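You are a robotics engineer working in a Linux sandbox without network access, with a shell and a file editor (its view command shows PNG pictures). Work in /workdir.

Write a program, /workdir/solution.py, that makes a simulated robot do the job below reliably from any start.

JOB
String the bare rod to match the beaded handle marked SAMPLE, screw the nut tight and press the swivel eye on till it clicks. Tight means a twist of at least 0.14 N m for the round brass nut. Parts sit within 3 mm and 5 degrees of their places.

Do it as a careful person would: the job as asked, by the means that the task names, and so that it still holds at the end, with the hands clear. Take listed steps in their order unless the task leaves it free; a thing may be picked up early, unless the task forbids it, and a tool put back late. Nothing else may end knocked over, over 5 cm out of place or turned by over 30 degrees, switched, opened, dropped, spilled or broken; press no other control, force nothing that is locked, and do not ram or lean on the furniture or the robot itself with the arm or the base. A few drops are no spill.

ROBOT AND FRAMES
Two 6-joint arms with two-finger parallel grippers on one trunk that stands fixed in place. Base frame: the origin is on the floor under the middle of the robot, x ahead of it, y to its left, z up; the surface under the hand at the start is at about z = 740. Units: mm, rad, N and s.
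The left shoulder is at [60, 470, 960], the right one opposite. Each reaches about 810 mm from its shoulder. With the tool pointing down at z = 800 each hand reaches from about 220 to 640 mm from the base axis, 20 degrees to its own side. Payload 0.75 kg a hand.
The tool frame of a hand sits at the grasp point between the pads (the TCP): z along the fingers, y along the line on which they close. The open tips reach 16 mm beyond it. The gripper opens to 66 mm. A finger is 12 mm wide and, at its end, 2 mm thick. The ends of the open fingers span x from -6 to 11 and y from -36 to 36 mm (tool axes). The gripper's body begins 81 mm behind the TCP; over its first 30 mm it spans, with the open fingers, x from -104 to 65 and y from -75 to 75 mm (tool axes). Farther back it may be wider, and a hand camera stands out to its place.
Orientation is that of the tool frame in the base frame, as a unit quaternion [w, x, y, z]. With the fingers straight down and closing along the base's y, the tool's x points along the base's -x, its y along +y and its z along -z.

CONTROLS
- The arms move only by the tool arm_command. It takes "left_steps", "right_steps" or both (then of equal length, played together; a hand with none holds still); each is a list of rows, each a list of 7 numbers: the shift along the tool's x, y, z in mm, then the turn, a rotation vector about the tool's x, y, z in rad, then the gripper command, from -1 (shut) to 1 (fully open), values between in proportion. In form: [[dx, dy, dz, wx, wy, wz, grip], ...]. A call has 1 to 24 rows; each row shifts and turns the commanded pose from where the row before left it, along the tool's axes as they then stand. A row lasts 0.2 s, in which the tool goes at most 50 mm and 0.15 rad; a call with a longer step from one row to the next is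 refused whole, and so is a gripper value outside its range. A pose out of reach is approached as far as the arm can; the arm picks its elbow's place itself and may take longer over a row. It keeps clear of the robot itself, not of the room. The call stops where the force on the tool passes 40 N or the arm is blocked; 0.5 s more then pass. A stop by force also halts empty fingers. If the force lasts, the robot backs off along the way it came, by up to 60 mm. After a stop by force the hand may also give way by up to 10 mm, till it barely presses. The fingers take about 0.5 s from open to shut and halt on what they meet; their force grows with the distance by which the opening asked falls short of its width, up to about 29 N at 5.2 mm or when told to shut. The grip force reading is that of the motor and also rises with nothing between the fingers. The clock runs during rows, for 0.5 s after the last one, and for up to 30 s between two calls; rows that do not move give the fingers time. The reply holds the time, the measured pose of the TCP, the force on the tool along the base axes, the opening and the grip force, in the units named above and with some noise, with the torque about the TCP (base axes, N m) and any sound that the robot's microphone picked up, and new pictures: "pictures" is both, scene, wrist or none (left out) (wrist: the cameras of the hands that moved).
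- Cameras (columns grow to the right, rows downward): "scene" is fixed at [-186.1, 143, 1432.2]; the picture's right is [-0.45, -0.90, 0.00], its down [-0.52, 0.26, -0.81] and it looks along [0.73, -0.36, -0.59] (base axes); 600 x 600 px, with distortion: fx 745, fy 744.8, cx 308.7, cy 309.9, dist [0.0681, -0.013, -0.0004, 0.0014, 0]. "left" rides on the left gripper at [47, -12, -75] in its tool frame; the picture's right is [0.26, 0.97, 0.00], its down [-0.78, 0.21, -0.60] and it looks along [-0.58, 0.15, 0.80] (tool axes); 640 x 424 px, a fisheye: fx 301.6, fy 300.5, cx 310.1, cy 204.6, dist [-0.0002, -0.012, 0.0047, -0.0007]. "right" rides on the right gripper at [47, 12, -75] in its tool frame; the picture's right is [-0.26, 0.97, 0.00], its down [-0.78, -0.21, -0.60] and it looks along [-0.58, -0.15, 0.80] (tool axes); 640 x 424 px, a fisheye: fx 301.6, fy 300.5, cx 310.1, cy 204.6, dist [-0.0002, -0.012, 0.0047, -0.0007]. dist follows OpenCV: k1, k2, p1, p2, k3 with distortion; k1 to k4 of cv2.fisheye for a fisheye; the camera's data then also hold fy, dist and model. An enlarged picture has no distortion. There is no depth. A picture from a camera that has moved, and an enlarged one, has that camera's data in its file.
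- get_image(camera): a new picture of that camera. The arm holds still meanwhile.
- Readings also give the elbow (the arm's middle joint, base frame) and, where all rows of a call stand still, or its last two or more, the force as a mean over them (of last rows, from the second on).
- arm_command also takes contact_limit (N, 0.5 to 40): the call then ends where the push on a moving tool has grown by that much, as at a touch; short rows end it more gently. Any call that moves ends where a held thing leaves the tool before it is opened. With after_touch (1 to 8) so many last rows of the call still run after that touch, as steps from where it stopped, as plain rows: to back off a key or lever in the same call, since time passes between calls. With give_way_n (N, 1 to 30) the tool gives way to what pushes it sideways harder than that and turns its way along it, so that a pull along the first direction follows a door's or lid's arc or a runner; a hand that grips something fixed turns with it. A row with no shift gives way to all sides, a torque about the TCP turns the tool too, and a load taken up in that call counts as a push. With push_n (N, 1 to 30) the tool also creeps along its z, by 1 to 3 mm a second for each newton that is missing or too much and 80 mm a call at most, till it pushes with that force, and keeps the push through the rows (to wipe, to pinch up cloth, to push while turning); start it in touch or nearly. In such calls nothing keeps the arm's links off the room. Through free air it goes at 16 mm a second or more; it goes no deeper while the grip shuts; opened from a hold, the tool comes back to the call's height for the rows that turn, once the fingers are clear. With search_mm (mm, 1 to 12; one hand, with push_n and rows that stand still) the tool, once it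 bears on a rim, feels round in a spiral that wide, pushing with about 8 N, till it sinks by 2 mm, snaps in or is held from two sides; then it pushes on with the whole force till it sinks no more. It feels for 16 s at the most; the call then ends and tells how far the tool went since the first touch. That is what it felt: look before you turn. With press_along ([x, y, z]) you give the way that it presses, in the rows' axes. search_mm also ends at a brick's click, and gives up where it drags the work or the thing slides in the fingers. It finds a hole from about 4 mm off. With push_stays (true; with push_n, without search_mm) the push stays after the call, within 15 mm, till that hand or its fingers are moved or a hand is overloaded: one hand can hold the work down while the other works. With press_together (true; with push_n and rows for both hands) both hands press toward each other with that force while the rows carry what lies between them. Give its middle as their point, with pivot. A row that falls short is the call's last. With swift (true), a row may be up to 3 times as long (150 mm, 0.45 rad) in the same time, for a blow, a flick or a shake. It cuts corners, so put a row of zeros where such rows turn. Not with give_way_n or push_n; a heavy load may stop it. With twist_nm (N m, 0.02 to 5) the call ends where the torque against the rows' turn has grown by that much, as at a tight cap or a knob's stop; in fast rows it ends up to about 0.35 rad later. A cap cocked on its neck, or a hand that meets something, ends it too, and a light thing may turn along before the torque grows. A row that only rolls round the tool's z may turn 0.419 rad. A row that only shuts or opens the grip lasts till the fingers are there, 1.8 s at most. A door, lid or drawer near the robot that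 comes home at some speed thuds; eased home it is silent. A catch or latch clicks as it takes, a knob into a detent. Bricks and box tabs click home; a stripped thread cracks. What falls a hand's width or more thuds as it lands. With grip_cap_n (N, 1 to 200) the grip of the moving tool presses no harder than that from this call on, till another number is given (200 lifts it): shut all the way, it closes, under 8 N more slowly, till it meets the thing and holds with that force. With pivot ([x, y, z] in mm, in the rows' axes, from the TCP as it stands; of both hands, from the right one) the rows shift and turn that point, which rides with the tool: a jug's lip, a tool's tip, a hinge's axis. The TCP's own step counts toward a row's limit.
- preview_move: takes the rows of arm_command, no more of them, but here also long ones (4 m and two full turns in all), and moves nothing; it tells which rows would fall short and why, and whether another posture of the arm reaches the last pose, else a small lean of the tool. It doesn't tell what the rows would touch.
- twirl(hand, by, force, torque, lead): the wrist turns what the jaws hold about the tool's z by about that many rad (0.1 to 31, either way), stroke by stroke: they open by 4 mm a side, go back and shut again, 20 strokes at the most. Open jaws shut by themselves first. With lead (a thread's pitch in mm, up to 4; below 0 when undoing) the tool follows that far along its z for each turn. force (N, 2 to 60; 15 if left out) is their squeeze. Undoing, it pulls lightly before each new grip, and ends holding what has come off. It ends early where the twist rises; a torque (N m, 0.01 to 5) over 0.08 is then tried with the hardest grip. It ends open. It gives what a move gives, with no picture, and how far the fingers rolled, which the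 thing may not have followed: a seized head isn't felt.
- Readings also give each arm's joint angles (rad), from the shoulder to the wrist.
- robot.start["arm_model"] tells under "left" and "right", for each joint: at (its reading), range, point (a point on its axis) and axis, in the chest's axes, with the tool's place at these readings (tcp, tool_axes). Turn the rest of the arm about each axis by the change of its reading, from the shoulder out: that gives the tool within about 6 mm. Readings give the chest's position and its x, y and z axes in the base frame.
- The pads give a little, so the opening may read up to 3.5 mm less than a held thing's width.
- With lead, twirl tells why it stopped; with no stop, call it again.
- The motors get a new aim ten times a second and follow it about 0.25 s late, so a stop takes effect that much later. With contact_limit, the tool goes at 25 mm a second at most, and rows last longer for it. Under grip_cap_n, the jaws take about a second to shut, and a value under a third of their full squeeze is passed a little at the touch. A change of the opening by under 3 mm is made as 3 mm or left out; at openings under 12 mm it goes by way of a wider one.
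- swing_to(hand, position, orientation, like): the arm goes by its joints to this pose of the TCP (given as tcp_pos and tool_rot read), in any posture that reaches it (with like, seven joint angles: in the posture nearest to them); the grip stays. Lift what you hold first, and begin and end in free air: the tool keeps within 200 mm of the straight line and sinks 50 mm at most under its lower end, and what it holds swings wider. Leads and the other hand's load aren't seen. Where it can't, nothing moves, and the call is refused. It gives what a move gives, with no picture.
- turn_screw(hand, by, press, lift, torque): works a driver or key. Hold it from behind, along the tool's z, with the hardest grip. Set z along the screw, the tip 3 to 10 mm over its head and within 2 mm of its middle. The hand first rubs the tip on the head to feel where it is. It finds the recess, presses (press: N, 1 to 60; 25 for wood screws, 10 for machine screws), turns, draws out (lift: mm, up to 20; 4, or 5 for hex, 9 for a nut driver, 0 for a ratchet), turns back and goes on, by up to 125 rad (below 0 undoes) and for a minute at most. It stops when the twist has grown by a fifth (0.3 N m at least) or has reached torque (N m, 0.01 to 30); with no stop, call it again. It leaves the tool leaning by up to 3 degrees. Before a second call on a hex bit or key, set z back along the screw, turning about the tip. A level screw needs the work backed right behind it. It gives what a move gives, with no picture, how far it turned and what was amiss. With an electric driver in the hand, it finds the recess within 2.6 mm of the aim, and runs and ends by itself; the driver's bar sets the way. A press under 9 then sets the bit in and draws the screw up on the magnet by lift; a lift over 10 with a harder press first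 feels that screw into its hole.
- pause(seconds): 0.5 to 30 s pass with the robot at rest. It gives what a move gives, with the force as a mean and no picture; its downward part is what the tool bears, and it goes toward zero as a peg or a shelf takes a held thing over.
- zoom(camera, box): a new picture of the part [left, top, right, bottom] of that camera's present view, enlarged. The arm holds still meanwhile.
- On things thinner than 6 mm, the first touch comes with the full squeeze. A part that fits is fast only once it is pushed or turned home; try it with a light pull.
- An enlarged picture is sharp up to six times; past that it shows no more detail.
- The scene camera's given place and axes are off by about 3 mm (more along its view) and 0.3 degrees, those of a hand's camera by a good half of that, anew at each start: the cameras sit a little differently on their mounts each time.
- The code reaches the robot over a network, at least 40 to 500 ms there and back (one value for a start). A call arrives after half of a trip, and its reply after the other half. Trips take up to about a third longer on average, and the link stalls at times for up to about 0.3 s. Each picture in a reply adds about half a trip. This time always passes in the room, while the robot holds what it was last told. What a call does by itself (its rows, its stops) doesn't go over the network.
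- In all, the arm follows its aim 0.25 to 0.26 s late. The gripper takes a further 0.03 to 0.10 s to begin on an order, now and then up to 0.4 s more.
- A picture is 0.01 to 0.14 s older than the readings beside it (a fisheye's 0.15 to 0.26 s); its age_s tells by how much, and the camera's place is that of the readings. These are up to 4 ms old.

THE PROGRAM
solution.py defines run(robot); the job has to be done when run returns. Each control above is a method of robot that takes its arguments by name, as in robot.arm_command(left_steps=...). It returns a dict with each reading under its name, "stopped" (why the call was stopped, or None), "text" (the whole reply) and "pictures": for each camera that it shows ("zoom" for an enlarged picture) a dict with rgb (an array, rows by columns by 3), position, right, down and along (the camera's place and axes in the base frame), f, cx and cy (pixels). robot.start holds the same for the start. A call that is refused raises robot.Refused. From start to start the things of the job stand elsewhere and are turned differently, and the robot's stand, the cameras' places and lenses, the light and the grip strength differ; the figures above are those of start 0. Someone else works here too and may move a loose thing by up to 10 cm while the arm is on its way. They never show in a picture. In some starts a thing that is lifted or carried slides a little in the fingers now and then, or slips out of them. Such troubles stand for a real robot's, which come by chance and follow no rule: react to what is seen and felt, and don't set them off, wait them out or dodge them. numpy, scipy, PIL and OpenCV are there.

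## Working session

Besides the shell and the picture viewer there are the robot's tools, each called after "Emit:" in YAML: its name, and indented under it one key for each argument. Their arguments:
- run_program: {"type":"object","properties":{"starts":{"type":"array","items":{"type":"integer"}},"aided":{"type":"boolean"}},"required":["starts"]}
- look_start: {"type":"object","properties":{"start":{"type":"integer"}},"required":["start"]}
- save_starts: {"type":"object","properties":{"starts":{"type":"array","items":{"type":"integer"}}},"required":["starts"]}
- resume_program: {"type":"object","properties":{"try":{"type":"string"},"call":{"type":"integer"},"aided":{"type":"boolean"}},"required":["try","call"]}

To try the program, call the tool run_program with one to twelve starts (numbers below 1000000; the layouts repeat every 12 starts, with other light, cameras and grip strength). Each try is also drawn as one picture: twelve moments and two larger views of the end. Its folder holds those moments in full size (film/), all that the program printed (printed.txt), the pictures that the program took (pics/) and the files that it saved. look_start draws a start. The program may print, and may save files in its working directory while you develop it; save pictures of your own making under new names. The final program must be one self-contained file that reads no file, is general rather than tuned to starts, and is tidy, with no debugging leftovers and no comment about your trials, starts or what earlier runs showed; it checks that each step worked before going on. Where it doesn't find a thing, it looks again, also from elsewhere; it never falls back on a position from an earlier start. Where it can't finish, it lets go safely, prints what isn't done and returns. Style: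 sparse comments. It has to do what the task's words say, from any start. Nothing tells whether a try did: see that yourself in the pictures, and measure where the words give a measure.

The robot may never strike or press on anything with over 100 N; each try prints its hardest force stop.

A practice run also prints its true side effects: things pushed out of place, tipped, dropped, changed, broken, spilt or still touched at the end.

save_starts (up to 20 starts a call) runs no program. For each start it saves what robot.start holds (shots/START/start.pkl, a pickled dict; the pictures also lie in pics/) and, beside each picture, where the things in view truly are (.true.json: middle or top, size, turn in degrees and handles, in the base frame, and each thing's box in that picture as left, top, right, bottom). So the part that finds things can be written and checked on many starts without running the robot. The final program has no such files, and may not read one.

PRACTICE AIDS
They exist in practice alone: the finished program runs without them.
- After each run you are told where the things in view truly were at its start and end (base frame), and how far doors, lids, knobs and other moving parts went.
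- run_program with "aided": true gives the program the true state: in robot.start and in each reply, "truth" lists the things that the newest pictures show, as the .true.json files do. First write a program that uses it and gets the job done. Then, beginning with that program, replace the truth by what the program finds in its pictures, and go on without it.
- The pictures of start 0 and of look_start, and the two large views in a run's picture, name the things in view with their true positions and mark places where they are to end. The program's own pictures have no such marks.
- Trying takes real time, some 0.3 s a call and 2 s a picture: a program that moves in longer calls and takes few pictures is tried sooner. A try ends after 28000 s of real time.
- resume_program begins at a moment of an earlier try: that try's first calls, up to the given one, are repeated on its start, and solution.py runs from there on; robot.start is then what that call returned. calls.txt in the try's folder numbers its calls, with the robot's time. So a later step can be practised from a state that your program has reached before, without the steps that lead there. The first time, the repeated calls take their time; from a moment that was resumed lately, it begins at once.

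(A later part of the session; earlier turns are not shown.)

```bash
cd /workdir && cat src/cc_parts.py src/d_kin.py src/e_arm.py
```

```text
# ---------------------------------------------------------------- finding the loose parts

FORMS = {"brown": ["bead"], "black": ["bead"], "yellow": ["bead"], "red": ["long"], "cream": ["spacer"],
         "teal": ["spacer"], "pink": ["spacer"], "brass": ["cup", "nut", "eye"]}
GLARE = {"brass": ("cream", "yellow")}
LIKELY, SURE = 0.45, 0.58
FLIP = turn([np.pi, 0, 0])
CLOSE = (1.4, 1, 0.7, 0.5, 0.35, 0.35)


class Part:
    """A loose part; `up` tells which way its z has to point on the rod (0: either)."""

    def __init__(self, colour, form, pose=None, score=0.0, up=0):
        self.colour, self.form, self.pose, self.score, self.up = colour, form, pose, score, up
        self.mark, self.failed = None, []

    def __str__(self):
        return f"{self.colour} {'bead' if self.form == 'long' else self.form}"

    def resembles(self, other):
        return str(self) == str(other) and (self.form != "cup" or self.pose.z @ other.pose.z > 0)

    @property
    def shape(self):
        return SHAPES[self.form]

    @property
    def skin(self):
        return self.pose(self.shape.skin)

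    @property
    def axis(self):
        """The bore's direction, upward."""
        return self.pose.z * np.copysign(1, self.pose.z[2])

    @property
    def mouth(self):
        """For a held part: the end of the bore that meets the rod, with z up the bore and y along the closing line."""
        z = self.up * self.pose.z
        x = unit(np.cross([0, 1, 0], z))
        return Pose(self.pose.p + z * self.shape.foot, np.column_stack([x, np.cross(z, x), z]))

    @property
    def flat(self):
        return angle(self.axis, UP) < 0.15


def surest(*parts):
    return max(parts, key=lambda part: part.score)


def silhouette(view, shape, pose):
    mask = np.zeros(view.labels.shape, np.uint8)
    for body in shape.bodies:
        view.paint(mask, pose(body))
    return mask


def grown(mask, pixels):
    return cv2.distanceTransform(1 - mask, cv2.DIST_L2, 3) <= pixels


def likeness(view, colour, form, pose):
    """How well (0 to 1) a part at this pose explains the picture's edges and colours."""
    shape, scale = SHAPES[form], view.scale(pose.p) / 2
    inside, seen, mask = silhouette(view, shape, pose), view.hidden[::2, ::2] == 0, view.mask(colour, *GLARE.get(colour, ()))
    around = grown(inside, 3 * scale + 2) & ~grown(inside, 0.7 * scale + 1) & seen
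    inside = (inside > 0) & seen
    if not inside.any() or not around.any():
        return 0.0
    filled = min(1.0, mask[inside].mean() / 0.55, view.mask(colour)[inside].mean() / 0.2)
    if form == "cup" and angle(pose.p - view.pose.p, pose.z) < 0.5:
        filled *= min(1.0, 0.4 + 2 * support(view, CUP_BASE, pose))
    return support(view, shape, pose) * filled * (1 - 0.6 * mask[around].mean())


def attitudes(form, level):
    """Ways for a part to lie: at level 0 the usual ones, then leaning on something, then on its side."""
    if form == "eye":
        ways = [[(1.8, 0)], [(1.45, 0), (2.1, 0)], [(0, 0), (1.75, 0.6), (1.75, -0.6)]][level]
        return [turn(UP * a) @ turn([tilt, 0, 0]) @ turn(UP * roll) for tilt, roll in ways for a in np.arange(24) * np.pi / 12]
    tilt, count = [(0, 1), (0.62, 7), (1.5, 8)][level]
    ends = [np.eye(3), FLIP] if form == "cup" else [np.eye(3)]
    return [turn(tilt * heading(a)) @ end for a in np.arange(count) * (np.pi if level == 2 else 2 * np.pi) / count for end in ends]


def shifts(view, shape, pose, spread, pitch):
    """Places within `spread` mm across the line of sight, and how well the shape's outline meets edges at each."""
    _, pixels, normals, _ = drawn(view, shape, pose)
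    steps = np.arange(-(spread // pitch), spread // pitch + 1) * pitch
    places = pose.p + np.array(list(product(steps, steps))) @ swing(UP, pose.p - view.pose.p)[:, :2].T
    grid = pixels[:, None] + view.project(places) - view.project(pose.p)
    height = edge_heights(view, grid, normals, 0.6 * pitch * view.scale(pose.p)) * view.shows(grid)
    return places, (height / (height + 10)).mean(0)


def first_guesses(view, form, level, point):
    shape, guesses = SHAPES[form], []
    middle = view.on_level(view.project(point), BENCH + 4 - shape.foot)
    for R in attitudes(form, level):
        pose = Pose(middle - 0.37 * (shape.top + shape.foot) * R[:, Z], R)
        places, merit = shifts(view, shape, pose, min(12, 0.6 * shape.extent), 1.5)
        guesses.append((merit.max(), Pose(places[merit.argmax()], R)))
    return [pose for _, pose in sorted(guesses, key=lambda guess: -guess[0])[:4]]


def recognise(view, colour, point, depth_slack, forms=None, enough=0.72):
    """The part of a colour that best explains the blob at a point."""
    best = Part(colour, FORMS[colour][0], Pose(point), 0.0)
    for level in range(3):
        rough = []
        for form in forms or FORMS[colour]:
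            for pose in first_guesses(view, form, level, point):
                pose = fit(view, SHAPES[form], pose, (3, 2.2, 1.6, 1.1, 0.8), depth_slack, 0.1 if form == "eye" else 0.3)
                rough.append((support(view, SHAPES[form], pose), form, pose))
        for _, form, pose in sorted(rough, key=lambda r: -r[0])[:3]:
            pose = fit(view, SHAPES[form], pose, CLOSE, depth_slack)
            afloat = max(0, abs(pose(SHAPES[form].skin)[:, Z].min() - BENCH - 4) - 12)
            best = surest(best, Part(colour, form, pose, likeness(view, colour, form, pose) - 0.02 * level - 0.03 * afloat))
        if best.form == "cup":
            best = surest(best, refit(view, Part(colour, "cup", best.pose @ Pose(2 * UP, FLIP)), depth_slack))
        if best.score > enough:
            break
    return best


def blobs(view, colours, size=8.0):
    """Places at bench height where the picture has a patch of these colours, by default about as large as a part."""
    mask = view.mask(*colours).astype(np.float32)
    scale = view.scale(view.on_level(view.size / 2, BENCH)) / 2
    shrink = float(np.clip(4 / size / scale, 0.05, 1))
    mask = cv2.resize(mask, None, fx=shrink, fy=shrink, interpolation=cv2.INTER_AREA)
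    sigma = max(size * scale * shrink, 1.0)
    heat = cv2.GaussianBlur(mask, (0, 0), sigma, borderType=cv2.BORDER_CONSTANT) - cv2.GaussianBlur(mask, (0, 0), 3 * sigma)
    peak = cv2.dilate(heat, np.ones((2 * int(1.5 * sigma) + 1,) * 2, np.uint8))
    rows, columns = np.nonzero((heat == peak) & (heat > 0.2))
    pixels = (np.column_stack([columns, rows]) + 0.5) * view.size[0] / mask.shape[1] - 0.5
    return [view.on_level(pixel, BENCH + 10) for pixel in pixels]


def refit(view, part, depth_slack):
    """The same part, fitted again from near its last pose."""
    pose = fit(view, part.shape, part.pose, (4, 3, 2), depth_slack, 0.02)
    pose = fit(view, part.shape, pose, (2, *CLOSE), depth_slack)
    return Part(part.colour, part.form, pose, likeness(view, part.colour, part.form, pose))


def locate(view, shape, pose, spread, depth_slack):
    """Seeks an upright shape within `spread` mm across the line of sight; returns its pose and support."""
    pitch, found = max(1.0, spread / 12), []
    places, merit = shifts(view, shape, pose, spread, pitch)
    while len(found) < 4 and merit.max() > 0:
        place = places[merit.argmax()]
        merit[np.linalg.norm(places - place, axis=1) < 2.5 * pitch] = 0
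        seen = fit(view, shape, Pose(place, pose.R), (2 * pitch, 1.5 * pitch, *CLOSE), depth_slack, 0.015)
        found.append((seen, support(view, shape, seen)))
    return max(found, key=lambda entry: entry[1], default=(pose, 0.0))


def raised_ground(view, part):
    """Points on boards and plates about a part that lies on the bench; None if it lies on one of them."""
    scale, floor = view.scale(part.pose.p) / 2, part.skin[:, Z].min()
    free = ~grown(silhouette(view, part.shape, part.pose), 1.0 * scale)
    mask = cv2.morphologyEx(view.mask("board", "wood") * free, cv2.MORPH_OPEN, np.ones((int(1.5 * scale) | 1,) * 2, np.uint8))
    ring = view.project(circle(part.shape.radius + 4, floor)[0] + [*part.pose.p[:2], 0]) / 2
    if sample(mask, ring).sum() > sample(view.mask("bench") * free, ring).sum() and (part.flat or part.form == "eye"):
        return None
    steps = np.arange(-39, 40, 3)
    points = np.array([(x, y, 6.5) for x in steps for y in steps]) + [*part.pose.p[:2], floor]
    pixels = view.project(points + 1.5 * UP)
    return points[view.shows(pixels) & (sample(mask, pixels / 2) > 0)]


def parts_in(view, depth_slack):
    """All that looks like a loose part, the surest first."""
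    found = []
    for colour in FORMS:
        for point in blobs(view, [colour]):
            if 190 < point[X] < 860 and abs(point[Y]) < 900 and view.shows(view.project(point), 10 * view.scale(point)):
                found.append(recognise(view, colour, point, depth_slack))
                if colour == "cream":
                    found.append(recognise(view, "brass", point, depth_slack, ["cup", "nut"], 0.0))
    kept = []
    for part in sorted(found, key=lambda part: -part.score):
        if part.score > 0.12 and all(norm(part.skin.mean(0) - other.skin.mean(0)) > 19 for other in kept):
            kept.append(part)
    return kept


def stands_in(view):
    """For each stand in the picture: its support, its foot and the share of label yellow on it."""
    found = []
    for point in blobs(view, ["wood", "yellow"], 26):
        seen, _ = locate(view, STAND, Pose([*point[:2], BENCH]), 42, 10)
        seen = fit(view, STAND, Pose(view.on_level(view.project(seen.p), BENCH)), (3, 2, *CLOSE), 2, 0.002)
        if view.shows(view.project(seen.p), 35 * view.scale(seen.p)):
            area = view.paint(np.zeros(view.labels.shape, np.uint8), seen(STAND.points))
            found.append((support(view, STAND, seen), seen.p, float(view.mask("yellow")[area > 0].mean())))
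    return found


def read_beads(view, foot):
    """The colours between the brass ends of an upright handle, from below, and the share of the picture that agrees."""
    toward = np.arctan2(*(view.pose.p - foot)[1::-1])
    ring = np.array([12.5 * heading(toward + a) for a in np.linspace(-0.7, 0.7, 9)])
    pixels = view.project(foot + ring + (COLLAR + np.arange(230.0))[:, None, None] * UP) / 2
    sums = {colour: np.r_[0, np.cumsum(sample(view.mask(colour), pixels).mean(1))] for colour in FORMS}
    ways = {z: (sums["brass"][z] - 0.3 * z, []) for z in range(5, 20)}
    for z in range(10, 200):
        for colour, slack in product(list(FORMS)[:-1], (-1, 0, 1)):
            below = z - round(SHAPES[FORMS[colour][0]].height) + slack
            if below in ways:
                merit = ways[below][0] + sums[colour][z] - sums[colour][below] - 0.3 * (z - below) - 0.7 * abs(slack)
                ways[z] = max(ways.get(z, (-np.inf,)), (merit, ways[below][1] + [colour]))
    merit, colours, z = max((merit + sums["brass"][z + 14] - sums["brass"][z], colours, z) for z, (merit, colours) in ways.items())
    return colours, (merit + 0.3 * z) / (z + 14)


# ---------------------------------------------------------------- kinematics

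ENDS = np.array([4.0, 0.0, 16.0])


def about(axis, a):
    c, s = np.cos(a), np.sin(a)
    i, j = (axis + 1) % 3, (axis + 2) % 3
    R = np.zeros(np.shape(a) + (3, 3))
    R[..., axis, axis], R[..., i, i], R[..., j, j], R[..., j, i], R[..., i, j] = 1, c, c, s, -s
    return R


def leaning(azimuth, lean, roll=0.0):
    """Tool axes with the fingers down and leaning out toward an azimuth; unrolled, the camera trails."""
    return about(Z, azimuth) @ about(Y, np.pi - lean) @ about(Z, roll)


class Linkage:
    """Joints: waist, upper arm from upright, elbow bend, forearm roll, wrist pitch, wrist roll."""

    def __init__(self, model, chest):
        point = np.array(model["point"])
        self.shoulder = point[1] + chest
        self.upper, self.fore = norm(point[3] - point[1]), norm(point[5] - point[3])
        self.hand = norm(model["tcp"] - point[5])
        kink = model["at"][3] - angle(point[3] - point[1], point[5] - point[3])
        side = np.sign(model["axis"][0][2])
        self.index, self.sign, self.zero = [0, 1, 3, 4, 5, 6], np.array([side, 1, 1, side, 1, side]), np.array([0, kink, -kink, 0, 0, 0])
        self.limits = np.sort(np.array(model["range"])[self.index].T * self.sign + self.zero, axis=0)
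        self.limits[0, 2], self.limits[0, 4] = 0.05, 0.25

    def azimuth(self, point):
        return float(np.arctan2(point[1] - self.shoulder[1], point[0] - self.shoulder[0]))

    def distance(self, point):
        return norm(np.asarray(point)[:2] - self.shoulder[:2])

    def links(self, q):
        """Origins and axes of the tool, the wrist link and the lower and upper forearm."""
        q = np.moveaxis(np.asarray(q), -1, 0)
        waist = about(Z, q[0])
        elbow = self.shoulder + self.upper * (waist @ about(Y, q[1]))[..., Z]
        upper = waist @ about(Y, q[1] + q[2])
        wrist = elbow + self.fore * upper[..., Z]
        lower = upper @ about(Z, q[3])
        link = lower @ about(Y, q[4])
        return (wrist + self.hand * link[..., Z], wrist, wrist, elbow), (link @ about(Z, q[5]), link, lower, upper)

    def pose(self, q):
        origins, axes = self.links(q)
        return Pose(origins[0], axes[0])

    def jacobian(self, q, point):
        """Shift (rows 0-2) and turn (rows 3-5) per radian of each joint, for a point that rides with the tool."""
        (_, wrist, _, elbow), (_, link, _, upper) = self.links(q)
        axes = np.array([UP, upper[:, Y], upper[:, Y], upper[:, Z], link[:, Y], link[:, Z]])
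        return np.hstack([np.cross(axes, point - np.array([self.shoulder] * 2 + [elbow] + [wrist] * 3)), axes]).T

    def joints(self, pose):
        """Joint angles for a pose, or for many at once; beyond reach, the elbow's bend is below zero."""
        x, y, z = np.moveaxis(pose.p - self.hand * pose.z - self.shoulder, -1, 0)
        cosine = (x * x + y * y + z * z - self.upper ** 2 - self.fore ** 2) / (2 * self.upper * self.fore)
        bend, waist = np.arccos(np.clip(cosine, -1, 1)), np.arctan2(y, x)
        lift = np.arctan2(np.hypot(x, y), z) - np.arctan2(self.fore * np.sin(bend), self.upper + self.fore * np.cos(bend))
        W = np.einsum("...ki,...kj->ij...", about(Z, waist) @ about(Y, lift + bend), pose.R)
        return np.stack([waist, lift, bend - np.maximum(cosine - 1, 0), np.arctan2(W[1, 2], W[0, 2]),
                         np.arccos(np.clip(W[2, 2], -1, 1)), np.arctan2(W[2, 1], -W[2, 0])], -1)

    def ease(self, q):
        """How far (rad) postures are from the joint limits and from a straight wrist or elbow."""
        return np.minimum(q - self.limits[0], self.limits[1] - q).min(-1)

    def in_reach(self, pose):
        """The pose, leaning out about the fingers' ends as far as the reach asks for."""
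        ends = pose(ENDS)
        leans = (pose.turned(turn(lean * heading(self.azimuth(ends) - np.pi / 2)), ends) for lean in np.arange(0, 0.6, 0.01))
        return next((leant for leant in leans if self.joints(leant)[2] > 0.25), pose)

    def upright(self, point, roll, local=ENDS):
        """The pose with the fingers down that has a point of the tool at a place."""
        return self.in_reach(Pose(point, leaning(self.azimuth(point), 0, roll)) @ Pose(-np.array(local)))


def body_boxes(opening, camera_side):
    """Boxes around the arm, as (link, x0, x1, y0, y1, z0, z1); the first FINGER_BOXES are the fingers' ends."""
    half = opening / 2
    fingers = [(0, -0.8 - 0.35 * (16 - z0), 8.8 + 0.23 * (16 - z0), *sorted((s * half, s * (half + 1.8 + 0.4 * (16 - z0)))), z0, z1)
               for z0, z1 in ((13, 16), (8, 13), (0, 8), (-14, 0), (-32, -14)) for s in (1, -1)]
    roots = [(0, -27, 28, *sorted((s * half, s * (half + 28))), -81, -32) for s in (1, -1)]
    return np.array(fingers + roots + [
        (0, -20, 20, -75, 75, -106, -81), (0, -28, 28, -50, 50, -106, -81), (0, -36, 36, -22, 22, -106, -81),
        (0, -25, 25, -32, 32, -135, -106), (0, 20, 66, *sorted((-2 * camera_side, 25 * camera_side)), -95, -70),
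        (0, -106, -60, -23, 23, -150, -98), (0, -60, -25, -20, 20, -140, -112), (1, -26, 26, -30, 30, -15, 66),
        (2, -20, 20, -36, 36, -100, 15), (3, -18, 18, -20, 20, 0, 200), (3, -25, 25, -52, 52, -20, 60)])


FINGER_BOXES = 10
CORNERS = np.array(list(product((-1, 1), repeat=3)))
FINGER = np.array([(x, y, z) for z, xs, ys in ((16.3, (-1.2, 9.2), (-0.4, 2.2)), (-45, (-22, 24), (0, 26))) for x in xs for y in ys])


# ---------------------------------------------------------------- arms

class Setback(Exception):
    """A step failed in a way that is worth another attempt."""


class Mark:
    """A fixed point that a hand camera has seen, with what was known of it beforehand."""

    def __init__(self, point, doubt):
        self.prior, self.doubt = np.array(point, float), np.ones(3) * doubt
        self.p = self.prior.copy()


def between(a, b, share):
    return Pose(a.p + share * (b.p - a.p), a.R @ turn(share * turn_of(a.R.T @ b.R)))


def zoom(robot, camera, view, point, radius):
    """An enlarged picture of the ball about a point."""
    rim = view.project(point + circle(radius, 0, 12)[0] @ swing(UP, point - view.pose.p).T)
    half = float(np.clip(np.ptp(rim, axis=0).max() / 2, 45, view.size.min() / 2 - 1))
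    middle = np.clip((rim.min(0) + rim.max(0)) / 2, half, view.size - half)
    box = [int(v) for v in (*(middle - half), *(middle + half))]
    return View(robot.zoom(camera=camera, box=box)["pictures"]["zoom"])


class Arm(Linkage):
    """An arm with its true geometry as learnt from its camera; `motors` is the geometry of readings and commands."""

    def __init__(self, robot, name):
        build = robot.start["arm_model"][name], np.array(robot.start["chest position"])
        super().__init__(*build)
        self.motors = Linkage(*build)
        self.robot, self.name = robot, name
        self.offset = np.zeros(6)
        self.sightings, self.plumbs, self.heard = [], [], []
        # Friction: how far (rad) the aim has to lead each joint when it moves backward and forward.
        self.drag = np.array([[-1, -30, -10, -3, -6, -3], [3, -2, -2, 3, 3, 3]]) * 1e-3
        self.forward = np.zeros(6, int)
        self.read(robot.start)
        self.aim, self.aim_known = self.reading, False
        self.jaws = 66.0
        self.load = None
        self.lens = robot.start["pictures"][name]
        self.told_mount = self.mount = self.told.inverse() @ View(self.lens).pose
        self.mount_score = 0.0
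        self.find_camera(View(self.lens, self.mount))

    def read(self, reply):
        w, x, y, z = reply[self.name + "_tool_rot"]
        self.told = Pose(reply[self.name + "_tcp_pos"], Rotation.from_quat([x, y, z, w]).as_matrix())
        q = np.array(reply[self.name + "_joint angles"])[self.index] * self.sign + self.zero
        pose, weight = self.motors.pose(q), np.repeat([0.01, 1.0], 3)
        J = self.motors.jacobian(q, pose.p) * weight[:, None]
        miss = np.concatenate([self.told.p - pose.p, turn_of(self.told.R @ pose.R.T)]) * weight
        self.reading = q + np.linalg.solve(J.T @ J + np.eye(6), J.T @ miss)
        self.force, self.moment = np.array(reply[self.name + "_wrist_force"]), np.array(reply[self.name + "_moment"])
        self.opening = reply[self.name + "_opening"]
        self.heard += [line for line in reply.get("text", "").splitlines() if line.startswith("heard")]
        return reply

    @property
    def q(self):
        return self.reading + self.offset

    @property
    def tool(self):
        return self.pose(self.q)

    def boxes(self, q, opening):
        """Middles, axes and half sizes of the boxes around the arm."""
        table = body_boxes(opening, np.sign(self.mount.p[Y]))
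        origins, axes = self.links(q)
        link, low, high = table[:, 0].astype(int), table[:, 1::2], table[:, 2::2]
        axes = np.stack(axes, -3)[..., link, :, :]
        return np.stack(origins, -2)[..., link, :] + (axes @ ((low + high) / 2)[..., None])[..., 0], axes, (high - low) / 2

    def gaps(self, postures, opening, balls):
        """For each posture and box, the distance to the nearest ball (x, y, z, radius) and the height of its lowest corner."""
        middles, axes, halves = self.boxes(np.array(postures), opening)
        lowest = middles[..., Z] - (abs(axes[..., Z, :]) * halves).sum(-1)
        gaps = np.full(lowest.shape, 60.0)
        for k in range(len(postures)):
            near = balls[balls[:, Z] + balls[:, 3] > lowest[k].min() - 40]
            if len(near):
                outside = np.maximum(abs((near[:, :3] - middles[k][:, None]) @ axes[k]) - halves[:, None], 0)
                gaps[k] = (np.sqrt((outside ** 2).sum(-1)) - near[:, 3]).min(1)
        return gaps, lowest

    # -- moving

    def lead(self, q):
        return self.drag[self.forward, range(6)] * self.load_share(q)

    def load_share(self, q):
        return np.array([1, max(self.distance(self.pose(q).p), 250) / 500, 1, 1, 1, 1])

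    def send(self, aims, **options):
        """Leads the motors' aim through these postures, a row or more for each."""
        poses, ends = [self.motors.pose(self.aim)], [self.aim]
        for aim in aims:
            step = poses[-1].inverse() @ self.motors.pose(aim)
            count = int(max(norm(step.p) / 45, norm(turn_of(step.R)) / 0.135)) + 1
            ends += list(np.linspace(ends[-1], aim, count + 1)[1:])
            poses += [self.motors.pose(q) for q in ends[-count:]]
        steps = [a.inverse() @ b for a, b in zip(poses, poses[1:])]
        rows = [[float(v) for v in (*s.p, *turn_of(s.R), self.jaws / 33 - 1)] for s in steps]
        for first in range(0, len(rows), 24):
            reply = self.read(self.robot.arm_command(**{self.name + "_steps": rows[first:first + 24]}, **options))
            self.aim = ends[min(first + 24, len(rows))]
            if reply["stopped"] or "out of reach" in reply["text"]:
                self.aim, self.aim_known = self.reading, False
                raise Setback(f"the {self.name} arm was stopped: {reply['stopped'] or 'out of reach'}")
            if self.load and self.opening < 4:
                raise Setback(f"the {self.load} has slipped out")

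    def take_aim(self):
        """Rows are relative, so after a stop the aim is set anew, where the arm stands."""
        if not self.aim_known:
            self.aim = self.reading + self.drag.mean(0) * self.load_share(self.q)
            pose, like = self.motors.pose(self.aim), np.zeros(7)
            like[self.index] = (self.aim - self.zero) * self.sign
            x, y, z, w = Rotation.from_matrix(pose.R).as_quat().tolist()
            self.read(self.robot.swing_to(hand=self.name, position=pose.p.tolist(), orientation=[w, x, y, z], like=like.tolist()))
            self.aim_known = True

    def follow(self, postures, rest=1, learn=0.5, **options):
        aims, last = [], self.q
        for q in postures:
            moves = abs(q - last) > 0.002
            self.forward, last = np.where(moves, q > last, self.forward), np.where(moves, q, last)
            aims.append(q - self.offset + self.lead(q))
        self.send(aims + aims[-1:] * rest, **options)
        self.drag[self.forward, range(6)] += learn * np.clip(postures[-1] - self.q, -0.012, 0.012) / self.load_share(self.q)

    def line(self, pose, pace=10.0, **options):
        """Moves the tool straight, by `pace` mm a row."""
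        start = self.tool
        count = int(max(norm(pose.p - start.p), 150 * norm(turn_of(start.R.T @ pose.R))) / pace) + 1
        postures = [self.joints(between(start, pose, (i + 1) / count)) for i in range(count)]
        if self.ease(postures).min() < -0.04:
            raise Setback(f"the {self.name} arm can't go there")
        self.follow(postures, **options)

    def settle(self, pose, point=ENDS, across=0.8, along=1.0, pace=5.0, tries=5):
        """Moves until a point of the tool is where this pose puts it, within tolerances in plan and in height."""
        for _ in range(tries):
            self.line(pose, pace)
            miss = self.tool(point) - pose(point)
            dbg('   settle', miss)
            if norm(miss[:2]) < across and abs(miss[Z]) < along:
                break
        return miss

    def set_jaws(self, opening, force=200):
        self.jaws = min(opening, 66.0)
        self.send([self.aim], grip_cap_n=force)

    def let_go(self):
        self.load = None
        self.set_jaws(max(self.opening, 15) + 16)

    def holds(self, shape):
        return -4.5 < self.opening - 2 * shape.radius < 1.5

    def roll(self, to, pace=0.4, **options):
        """Rolls the wrist alone; returns why it was stopped, if it was."""
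        by = to - self.aim[5]
        count = int(abs(by) / pace) + 1
        rows = [[0, 0, 0, 0, 0, float(by / count), self.jaws / 33 - 1]] * count
        stopped = self.read(self.robot.arm_command(**{self.name + "_steps": rows}, **options))["stopped"]
        self.aim, self.aim_known = (self.reading, False) if stopped else (np.r_[self.aim[:5], to], self.aim_known)
        return stopped

    # -- seeing

    @property
    def camera(self):
        return View(self.lens, self.tool @ self.mount)

    def look(self, point, radius):
        camera = self.camera
        view = zoom(self.robot, self.name, camera, point, radius)
        view.pose = camera.pose @ Pose(np.zeros(3), (self.told @ self.told_mount).R.T @ view.pose.R)
        for side in (1, -1):
            view.paint(view.hidden, self.tool((FINGER + [0, self.opening / 2, 0]) * [1, side, 1]))
        return view

    def find_camera(self, view):
        """Learns where the camera sits from the fingertips in a view whose pose is given in the tool's frame."""
        edges = finger_edges(self.opening)
        seen = fit(view, edges, Pose(np.zeros(3)), (6, 5, 4, 3, 2, 1.5, 1, 0.7, 0.5), turn_slack=0.002)
        score = support(view, edges, seen)
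        dbg('camera', self.name, view.pose.p - seen.p - self.told_mount.p, score)
        if score > max(self.mount_score - 0.1, 0.5):
            self.mount, self.mount_score = Pose(view.pose.p - seen.p, self.mount.R), score

    def sight(self, mark, point, depth_doubt):
        """Notes that the camera now sees a mark at this point."""
        local = self.tool.inverse()(point)
        along = unit(local - self.mount.p)
        across = 0.4 + norm(local - self.mount.p) / 300
        weight = (np.eye(3) - np.outer(along, along)) / across + np.outer(along, along) / np.hypot(across, depth_doubt)
        self.sightings = self.sightings[-70:] + [(mark, self.reading, local, weight)]

    def plumb(self, direction, doubt):
        """Notes that something upright now seems to stand in this direction."""
        self.plumbs = self.plumbs[-50:] + [(self.reading, self.tool.R.T @ direction, doubt)]

    def calibrate(self):
        """Fits the joints' offsets and the shoulder's place to all notes; returns how that moves what was just seen."""
        before = self.tool
        marks = list(dict.fromkeys(sighting[0] for sighting in self.sightings))
        firm = np.concatenate([[0.02, 0.015, 0.015, 0.05, 0.05, 0.05, 6, 6, 6]] + [m.doubt for m in marks]) ** -2.0
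        for _ in range(6):
            gone = np.concatenate([self.offset, self.shoulder - self.motors.shoulder] + [m.p - m.prior for m in marks])
            held = firm / np.maximum(1, gone ** 2 * firm / 9)
            H, g = np.diag(held), held * gone
            terms = []
            for mark, reading, local, weight in self.sightings:
                tool, first = self.pose(reading + self.offset), 9 + 3 * marks.index(mark)
                J = np.hstack([self.jacobian(reading + self.offset, tool(local))[:3], np.eye(3), -np.eye(3)])
                terms.append(([*range(9), *range(first, first + 3)], weight @ tool.R.T @ J, weight @ tool.R.T @ (tool(local) - mark.p)))
            for reading, local, doubt in self.plumbs:
                seen = self.pose(reading + self.offset).R @ local
                J = np.cross(self.jacobian(reading + self.offset, self.shoulder)[3:].T, seen).T
                terms.append((list(range(6)), J[:2] / doubt, seen[:2] / doubt))
            for index, J, miss in terms:
                trust = 1 / (1 + miss @ miss / 9) ** 0.75
                H[np.ix_(index, index)] += trust * J.T @ J
                g[index] += trust * J.T @ miss
            step = -np.linalg.solve(H, g)
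            self.offset, self.shoulder = self.offset + step[:6], self.shoulder + step[6:9]
            for mark, shift in zip(marks, step[9:].reshape(-1, 3)):
                mark.p = mark.p + shift
            if abs(step[:6]).max() < 1e-3:
                break
        return self.tool @ before.inverse()
```

```bash
cd /workdir && cat src/f_room.py src/g_job.py
```

```text
# ---------------------------------------------------------------- the room and the ways through it

def balls(points, radius):
    points = np.reshape(points, (-1, 3))
    return np.column_stack([points, np.full(len(points), radius)])


DECK_EDGE = np.array([180.0, 0.0, 833.0])
DECK = np.vstack([balls([DECK_EDGE + (-0.8 * r, y, -0.8 * r - down) for y in np.arange(-600, 601, 1.2 * r)], r) for r, down in ((10, 0), (30, 25))])


def stand_balls(foot):
    slabs = [(PLATE, PLATE[Z]), (BLOCK, BLOCK[Z]), (BLOCK, 30)]
    return balls([foot + (x, y, z - 3) for (a, b, _), z in slabs for x in np.linspace(2.5 - a, a - 2.5, int(a / 2.5))
                  for y in np.linspace(2.5 - b, b - 2.5, int(b / 2.5)) if min(a - abs(x), b - abs(y)) < (20 if z == PLATE[Z] else 3)], 3.3)


def post_balls(place, top, radius, bottom=BENCH + 40):
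    return balls([(*place[:2], z) for z in np.arange(top - radius / 2, bottom, -radius * 0.7)], radius)


class Grasp:
    """A way to take a part: the tool's axes, its place relative to the part's middle, and the opening to come with."""

    def __init__(self, R, offset, opening, cost):
        self.R, self.offset, self.opening, self.cost = R, offset, opening, cost

    def over(self, part, height=0.0):
        return Pose(part.pose.p + self.offset + height * square_to(self.R[:, Y], UP), self.R)


def grips(part):
    """Tool axes and offsets that put the pads on a part's round wall, clear of what it rests on, and how poor each is."""
    axis = UP if part.flat else part.axis
    on_end = axis[Z] > 0.5
    normal = axis if on_end else UP
    depth = min(7.0, (-part.shape.foot if on_end else part.shape.radius - 1.5) - 1.4)
    level = heading(0) if part.flat else unit(np.cross(axis, UP))
    around, skew, lean = (v.reshape(-1, 1) for v in np.meshgrid(np.arange(48) * np.pi / 24, np.arange(-2, 3) * depth / 50, np.arange(-14, 15) * 0.07))
    y = unit(np.cos(around) * level + np.sin(around) * np.cross(axis, level) + skew * axis)
    z = np.cos(lean) * square_to(y, -UP) + np.sin(lean) * np.cross(y, square_to(y, -UP))
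    x = np.cross(y, z)
    slant = -x @ normal[:, None]
    aside = 3 * np.clip(slant / 0.4, -1, 1)
    ends = ((4.75 - abs(aside)) * abs(slant) - depth) * square_to(y, normal) - aside * x
    floor = part.shape.foot if part.flat else part.skin[:, Z].min() - part.pose.p[Z]
    lift = np.maximum(0, floor + 1.3 - ends[:, Z] + 4.75 * abs(x[:, Z]) + (part.shape.radius + 8) * abs(y[:, Z]))
    good = (abs(y[:, Z]) < 0.55) & (lift < 0.7 * depth)
    axes = np.stack([x, y, z], -1)
    return axes[good], (ends + np.outer(lift, UP) - axes @ ENDS)[good], (8 * abs(skew[:, 0]) + 2 * lift / depth)[good]


def shortfall(value, wanted):
    return np.maximum(0.0, 1 - value / wanted) ** 2


def plan_grasp(arm, part, solid, maybe, bias, slack=0.0, near=None):
    """The best way to take a part among solid balls, shunning the `maybe` balls; bias(axes) adds costs of its own."""
    axes, offsets, costs = grips(part)
    heights = np.array([[0], [20], [45], [80]]) * square_to(axes[..., Y], UP)[:, None]
    ways = arm.joints(Pose(part.pose.p + offsets[:, None] + heights, axes[:, None]))
    ease, q = np.minimum(arm.ease(ways), 3 * (ways[..., 2] - 0.2)).min(1), ways[:, 0]
    costs += bias(axes) + 1.5 * np.arccos(-axes[:, Z, Z].clip(-1)) ** 2 + 2 * shortfall(ease, 0.45) + 0.06 * q[:, 5] ** 2 + 0.05 * q[:, 3] ** 2
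    if near is not None:
        costs += 0.3 * abs(q - near)[:, [3, 5]].sum(1)
    best, width = None, 2 * part.shape.radius
    hoop = balls(part.pose(part.shape.skin[part.shape.skin[:, Z] > 8]) if part.form == "eye" else [], 0)
    for k in sorted(np.flatnonzero(ease > 0), key=lambda k: costs[k]):
        cost, postures = costs[k], ways[k]
        if best and cost > best.cost:
            break
        gaps = arm.gaps(postures[:1], width + 9, solid)[0]
        if gaps.min() + slack < 0.3 or best and cost + 5 * shortfall(gaps[:, FINGER_BOXES:].min(), 32) > best.cost:
            continue
        cost += 3 * shortfall(arm.gaps(postures[:1], width + 2, hoop)[0].min(), 1.5)
        cost += 2 * shortfall(sight_gap(arm.pose(postures[2])(arm.mount.p), part.pose.p, solid), 12)
        for spare in (16, 9):
            gaps, lowest = arm.gaps(postures, width + spare, solid)
            fingers, body = gaps[:, :FINGER_BOXES].min() + slack, gaps[:, FINGER_BOXES:].min()
            if fingers < 0.3 or body + slack < 3 or lowest[:, FINGER_BOXES:].min() < BENCH + 14:
                continue
            total = (cost + 0.04 * (16 - spare) + 3 * shortfall(fingers, 7) + 5 * shortfall(body, 32)
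                     + 2 * shortfall(arm.gaps(postures[:1], width + spare, maybe)[0].min(), 5))
            if not best or total < best.cost:
                best = Grasp(axes[k], offsets[k], width + spare, total)
            if total - cost < 0.25:
                break
    return best


def sight_gap(eye, point, solid):
    """How near the line of sight passes to any ball, leaving out its last stretch."""
    along, length = unit(point - eye), norm(point - eye)
    ahead = np.clip((solid[:, :3] - eye) @ along, 0, length - 25)
    return float((np.linalg.norm(solid[:, :3] - eye - ahead[:, None] * along, axis=1) - solid[:, 3]).min(initial=60))


def plan_view(arm, point, direction, distance, solid):
    """A pose from which the hand camera sees a point, about along this direction and from this far; or None."""
    gaze = unit([-0.26, -0.07 * np.sign(arm.mount.p[Y]), 1])
    ways = []
    for yaw, lean, roll, far in product(np.arange(-4, 5) * 0.35, np.arange(-3, 6) * 0.17, (-0.7, 0, 0.7), (0.8, 1, 1.3, 1.7)):
        R = leaning(arm.azimuth(point) + yaw, lean, roll)
        cost = 6 * angle(R @ gaze, direction) ** 2 + abs(far - 1) + 0.1 * roll ** 2 + 0.1 * yaw ** 2
        ways.append((cost, Pose(point - R @ (far * distance * gaze + arm.mount.p), R)))
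    best = (np.inf, None)
    for cost, pose in sorted(ways, key=lambda way: way[0]):
        if cost > best[0]:
            break
        q = arm.joints(pose)
        if arm.ease(q) > 0.15 and headroom(arm, q[None], solid)[0] > 30:
            others = solid[np.linalg.norm(solid[:, :2] - point[:2], axis=1) > 10]
            cost += 2 * shortfall(sight_gap(pose(arm.mount.p), point, others), 25)
            best = min(best, (cost, pose), key=lambda way: way[0])
    return best[1]


def subdivide(arm, corners, pace):
    postures = [corners[0]]
    for a, b in zip(corners, corners[1:]):
        origins, axes = arm.links(np.linspace(a, b, 5))
        length = max(np.linalg.norm(np.diff(path, axis=0), axis=1).sum() for path in (*origins[:2], 250 * axes[0][..., X], 250 * axes[0][..., Y]))
        postures += list(np.linspace(a, b, int(length / pace) + 2)[1:])
    return np.array(postures)


def headroom(arm, postures, solid):
    """For each posture, how far the arm and its load are from everything."""
    gaps, lowest = arm.gaps(postures, max(arm.jaws, arm.opening), solid)
    room = np.minimum(gaps, lowest - BENCH - 8).min(1)
    if arm.load:
        origins, axes = arm.links(postures)
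        middle = origins[0] + axes[0] @ arm.load.pose.p
        nearest = (np.linalg.norm(middle[:, None] - solid[:, :3], axis=-1) - solid[:, 3]).min(1)
        room = np.minimum(room, np.minimum(nearest, middle[:, Z] - BENCH - 8) - arm.load.shape.extent)
    return room


def plan_way(arm, goal, solid):
    """Postures at the corners of a way from where the arm is to a goal posture."""
    start = arm.q
    ends = headroom(arm, np.array([start, goal]), solid)

    def cost(vias):
        if any(arm.ease(via) < min(0.0, arm.ease(start), arm.ease(goal)) for via in vias):
            return np.inf, 0.0
        postures = subdivide(arm, [start, *vias, goal], 20)
        steps = np.arange(len(postures))
        wanted = np.minimum(35, np.minimum(ends[0] + 2 * steps, ends[1] + 2 * steps[::-1]))
        room = headroom(arm, postures, solid)
        return len(postures) + (np.maximum(wanted - room, 0) ** 2).sum() / 8, (room - np.minimum(wanted - 4, wanted * 0.55)).min()

    def detours(q):
        raised = q + np.array([0, -1, 0, 0, 1, 0]) * max(0.1, (BENCH + 330 - arm.pose(q).p[Z]) / 480)
        tucked = [arm.joints(Pose([*(arm.shoulder + 290 * heading(q[0]))[:2], z], leaning(q[0], 0, q[5] / 2)))
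                  for z in (max(arm.pose(q).p[Z], BENCH + 110), BENCH + 330)]
        above = arm.joints(Pose([*arm.pose(q).p[:2], BENCH + 330], arm.pose(q).R))
        return q, np.clip(raised, *arm.limits), np.r_[q[0], raised[1], q[2:]], above, *tucked

    best, vias = cost([]), []
    if best[0] > len(subdivide(arm, [start, goal], 20)) + 2:
        pairs = [(len(subdivide(arm, [start, *pair, goal], 20)), pair) for pair in product(detours(start), detours(goal))]
        for length, pair in sorted(pairs, key=lambda entry: entry[0]):
            if length < best[0] and (tried := cost(pair))[0] < best[0]:
                best, vias = tried, pair
        vias = np.array(vias) if len(vias) else np.linspace(start, goal, 4)[1:3]
        chance = np.random.default_rng(0)
        for attempt in range(200):
            if attempt > 12 and best[1] > 0:
                break
            other = vias + chance.normal(0, 0.15, vias.shape) * chance.integers(0, 2, vias.shape)
            if (tried := cost(other))[0] < best[0]:
                best, vias = tried, other
    if best[1] < 0:
        raise Setback(f"no clear way for the {arm.name} arm")
    return [start, *vias, goal]


def travel(arm, pose, solid):
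    """Takes the tool to a pose round whatever is in the way, the slower the nearer it comes to things."""
    goal = arm.joints(pose)
    if arm.ease(goal) < -0.04:
        raise Setback(f"the {arm.name} arm can't go there")
    arm.take_aim()
    if abs(goal - arm.q).max() < 0.025:
        return
    postures = subdivide(arm, plan_way(arm, goal, solid), 8)
    pace = np.interp(np.arange(len(postures)), np.arange(0, len(postures), 3), np.clip(headroom(arm, postures[::3], solid) - 8, 9, 32))
    clock = np.cumsum(8 / np.minimum(pace, 10 + 4 * np.arange(len(postures))[::-1]))
    ticks = np.linspace(clock[0], clock[-1], int(clock[-1] - clock[0]) + 2)[1:]
    arm.follow(list(np.column_stack([np.interp(ticks, clock, joint) for joint in postures.T])))


# ---------------------------------------------------------------- the bench as far as it is known

class Stuck(Exception):
    """The job can't be finished."""


class Bench:
    """Knows where things are, and looks for them."""

    def __init__(self, robot):
        self.robot = robot
        self.arms = [Arm(robot, "right"), Arm(robot, "left")]
        self.main, self.helper = self.arms
        self.parts, self.stands = [], []
        self.rod = self.sample = self.tip = self.tip_mark = self.lost = self.last_seen = None
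        self.stack, self.top = BENCH + COLLAR, ROD_END
        self.cells = np.array([(x, y, BENCH) for x in range(200, 800, 8) for y in range(-760, 761, 8)], float)
        self.seen, self.bare = np.zeros((2, len(self.cells)), bool)

    def other(self, arm):
        return self.helper if arm is self.main else self.main

    def solid(self, arm, but=None, rod=True):
        """Balls around all that the arm has to keep clear of."""
        (tool, wrist, _, elbow), _ = self.other(arm).links(self.other(arm).q)
        found = [DECK, balls(np.linspace(elbow, wrist, 6), 55), balls(np.linspace(wrist, tool, 4)[:3], 105)]
        for part in self.parts:
            if part is not but and part.score > LIKELY:
                found.append(balls(part.skin[::3], 1.5))
            elif part is not but and part.colour == "brass":
                found.append(balls([*part.pose.p[:2], BENCH + 24], 20))
        if self.tip is not None:
            found += [stand_balls(self.rod), stand_balls(self.sample), post_balls(self.sample, self.tip[Z] + 32, 15),
                      post_balls(self.rod, self.stack, 15)] + [post_balls(self.tip, self.tip[Z], 5, self.stack)] * rod
        return np.vstack(found)

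    def go(self, arm, pose, but=None):
        travel(arm, pose, self.solid(arm, but))

    def park(self, arm):
        azimuth = np.copysign(0.45, arm.shoulder[Y])
        pose = Pose(arm.shoulder + 265 * heading(azimuth) + 125 * UP, leaning(azimuth, 0))
        if norm(arm.tool.p - pose.p) > 40:
            self.go(arm, pose)

    def face(self, arm, point, direction, distance, radius):
        """Takes a hand's camera to where it sees a point; returns the view, or None if it can't."""
        solid = self.solid(arm)
        if self.tip is None:
            distance = max(distance, 1.25 * (BENCH + 400 - point[Z]))
        pose = plan_view(arm, point, direction, distance, solid)
        if pose is not None:
            self.park(self.other(arm))
            arm.jaws = arm.jaws if arm.load else 66.0
            self.go(arm, pose)
            return arm.look(point, radius)

    def note(self, view, depth_slack):
        """Takes in what a view shows of the bench; returns the parts in it."""
        if self.tip is None:
            self.stands += stands_in(view)
        else:
            for foot, top in ((self.sample, self.tip[Z] + 32), (self.rod, self.stack + 3)):
                view.paint(view.hidden, foot + (CORNERS + UP) * BLOCK * [1.05, 1.05, 0.5])
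                view.paint(view.hidden, foot + np.vstack([circle(18, z, 12)[0] for z in (BLOCK[Z], top - BENCH)]))
        pixels = view.project(self.cells + 4 * UP)
        shown = view.shows(pixels, 12) & ((self.cells - view.pose.p) @ view.pose.z > 0)
        self.seen |= shown
        self.bare[shown] = sample(view.mask("bench"), pixels / 2)[shown]
        found, known = parts_in(view, depth_slack), list(self.parts)
        for part in found:
            same = [old for old in known if norm(old.pose.p - part.pose.p) < (32 if old.colour == part.colour else 15)]
            old = min(same, key=lambda old: norm(old.pose.p - part.pose.p), default=None)
            if not old:
                self.parts.append(part)
            elif part.score > (min(old.score, SURE) if part.resembles(old) else old.score):
                known.remove(old)
                old.colour, old.form, old.pose, old.score = part.colour, part.form, part.pose, part.score
            if part.score > LIKELY:
                self.parts = [p for p in self.parts if p.score > LIKELY or norm(p.pose.p - part.skin.mean(0)) > 26]
        dbg('  note', REC.n, *[f"{p} {p.pose.p.round()} {p.score:.2f};" for p in found if p.score > .3])
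        return found

    def scan(self):
        """Goes over the bench with the scene camera."""
        for arm in self.arms:
            self.park(arm)
        camera = View(self.robot.start["pictures"]["scene"])
        for x, y in product((310, 490, 670), range(-630, 631, 180)):
            point = np.array([x, y, BENCH])
            if camera.shows(camera.project(point), -25 * camera.scale(point)) and (self.tip is None or abs(y - self.tip[Y]) < 520):
                view = zoom(self.robot, "scene", camera, point, 145)
                for side in range(-600, 600, 200):
                    view.paint(view.hidden, DECK_EDGE + (CORNERS - [1, -1, 1]) * [40, 100, 40] + [0, side, 0])
                for arm in self.arms:
                    for middle, axes, half in zip(*arm.boxes(arm.q, arm.opening)):
                        view.paint(view.hidden, middle + CORNERS * (half + 12) @ axes.T)
                self.note(view, 3)

    def look_down(self, point, distance=380.0):
        for arm in sorted(self.arms, key=lambda arm: arm.distance(point) - 120 * (arm is self.main)):
            view = self.face(arm, np.array([*point[:2], BENCH]), -UP, distance, 0.4 * distance)
            if view:
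                return self.note(view, 8)

    def search(self, found, hints=()):
        """Looks, first where it is likeliest and then everywhere, until found() holds."""
        def looks():
            for place in hints:
                yield self.look_down(place, 230)
            if self.last_seen is not None:
                self.seen[:] = False
                yield self.scan()
            middle = self.cells.mean(0) if self.rod is None else self.rod
            near = np.exp(-np.linalg.norm(self.cells - (middle if self.last_seen is None else self.last_seen), axis=1) / 150)
            left = abs(self.cells[:, Y] - middle[Y]) < 520
            while left.sum() > 100:
                worth = near * left * np.where(self.seen, 0.05, 1.0)
                spots = self.cells[left][::7]
                spot = max(spots, key=lambda spot: worth @ (np.linalg.norm(self.cells - spot, axis=1) < 100))
                left &= np.linalg.norm(self.cells - spot, axis=1) > 110
                yield self.look_down(spot)

        return found() or any(found() for _ in looks())

    def two_stands(self):
        best = sorted((stand for stand in self.stands if stand[0] > 0.3), key=lambda stand: -stand[0])
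        pair = best[:1] + [stand for stand in best if norm(stand[1] - best[0][1]) > 80][:1]
        return len(pair) == 2 and sorted(pair, key=lambda stand: stand[2])

    def read_handle(self, foot, side=0.0):
        """The colours on a handle, seen from the front or from one side, or None if they are not clear."""
        toward = heading(self.main.azimuth(foot) + side) - 0.8 * UP
        view = self.face(self.main, foot + 130 * UP, toward, 380, 140)
        if view:
            seen, score = locate(view, STAND, Pose(foot), 40, 12)
            seen = fit(view, STAND, seen, (3, 2, 2, *CLOSE), 10, 0.08)
            view.pose = Pose(foot) @ seen.inverse() @ view.pose
            colours, share = read_beads(view, foot)
            dbg('  handle', REC.n, score, seen.p - foot, turn_of(seen.R), share, colours)
            return colours if share > 0.6 and colours else None

    def find_tip(self, view, spread):
        arm = self.main
        seen, score = locate(view, self.top, Pose(self.tip), spread, 3 + spread)
        dbg('  tip', REC.n, score, seen.p, seen.p - self.tip, seen.z)
        if score < 0.45:
            raise Setback("the rod's tip is not seen")
        arm.sight(self.tip_mark, seen.p, norm(seen.p - view.pose.p) / (20 * self.top.radius))
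        moved = arm.calibrate()
        eye, ray = moved(view.pose.p), moved.R @ unit(seen.p - view.pose.p)
        self.tip = eye + ray * ((self.tip_mark.p - eye) @ ray)
        dbg('   calib', arm.offset * 100, arm.shoulder - arm.motors.shoulder, self.tip_mark.p, self.tip)

    def sight_stand(self, arm, mark, side):
        """Calibrates an arm on a stand, which is square to the bench."""
        view = self.face(arm, mark.p + 30 * UP, 0.55 * heading(arm.azimuth(mark.p) + side) - UP, 400, 125)
        if view:
            seen, _ = locate(view, STAND, Pose(mark.p), 55 if len(arm.sightings) < 2 else 25, 12)
            seen = fit(view, STAND, seen, (4, 3, 2, 2, *CLOSE), 12, 0.08)
            score = support(view, STAND, seen)
            dbg('  stand', REC.n, score, seen.p - mark.p, turn_of(seen.R))
            if score > 0.45:
                arm.sight(mark, seen.p, 5.0)
                arm.plumb(seen.z, 0.015)
                arm.calibrate()
                dbg('   calib', arm.offset * 100, arm.shoulder - arm.motors.shoulder, mark.p)

    def refine_camera(self, arm):
        view = arm.look(arm.tool.p, 45)
        view.hidden[:], view.pose = 0, arm.tool.inverse() @ view.pose
        arm.find_camera(view)

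    def raise_hands(self):
        for arm in self.arms:
            arm.take_aim()
            arm.line(arm.in_reach(arm.tool.shifted(max(0, BENCH + 330 - arm.tool.p[Z]) * UP - 60 * heading(arm.q[0]))), 20, rest=0)

    def survey(self):
        """Finds the stands and the loose parts; returns the colours on the sample."""
        self.scan()
        for arm in self.arms:
            self.refine_camera(arm)
        dbg('stands', self.stands)
        if not self.search(self.two_stands):
            raise Stuck("the rod and the sample were not found")
        self.rod, self.sample = (foot for _, foot, _ in self.two_stands())
        self.main, self.helper = sorted(self.arms, key=lambda arm: arm.distance(self.rod))
        self.tip = self.rod + 240 * UP
        eye = View(self.robot.start["pictures"]["scene"]).pose.p
        posts = np.vstack([post_balls(self.sample, self.tip[Z] + 30, 17), post_balls(self.rod, self.stack, 17, BENCH + 10)])
        self.parts = [part for part in self.parts if sight_gap(eye, part.pose.p, posts) > 0]
        self.seen &= np.array([sight_gap(eye, cell, posts) > 12 for cell in self.cells])
        marks = [Mark(foot, [4, 4, 1]) for foot in (self.rod, self.sample)]
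        for mark, side in ((marks[0], 0.0), (marks[1], 0.0)):
            self.sight_stand(self.main, mark, side)
        self.rod, self.sample = (mark.p for mark in marks)
        colours = next(filter(None, (self.read_handle(self.sample, side) for side in (0, 0.6, -0.6))), None)
        if not colours:
            raise Stuck("the sample could not be read")
        self.tip = self.rod + (COLLAR + 43 + sum(round(SHAPES[FORMS[colour][0]].height) for colour in colours)) * UP
        self.tip_mark = Mark(self.tip, [2, 2, 6])
        for side in (0.9, -0.9):
            view = self.face(self.main, self.tip, 0.7 * heading(self.main.azimuth(self.tip) + side) - UP, 170, 45)
            self.find_tip(view, 15)
        return colours
```

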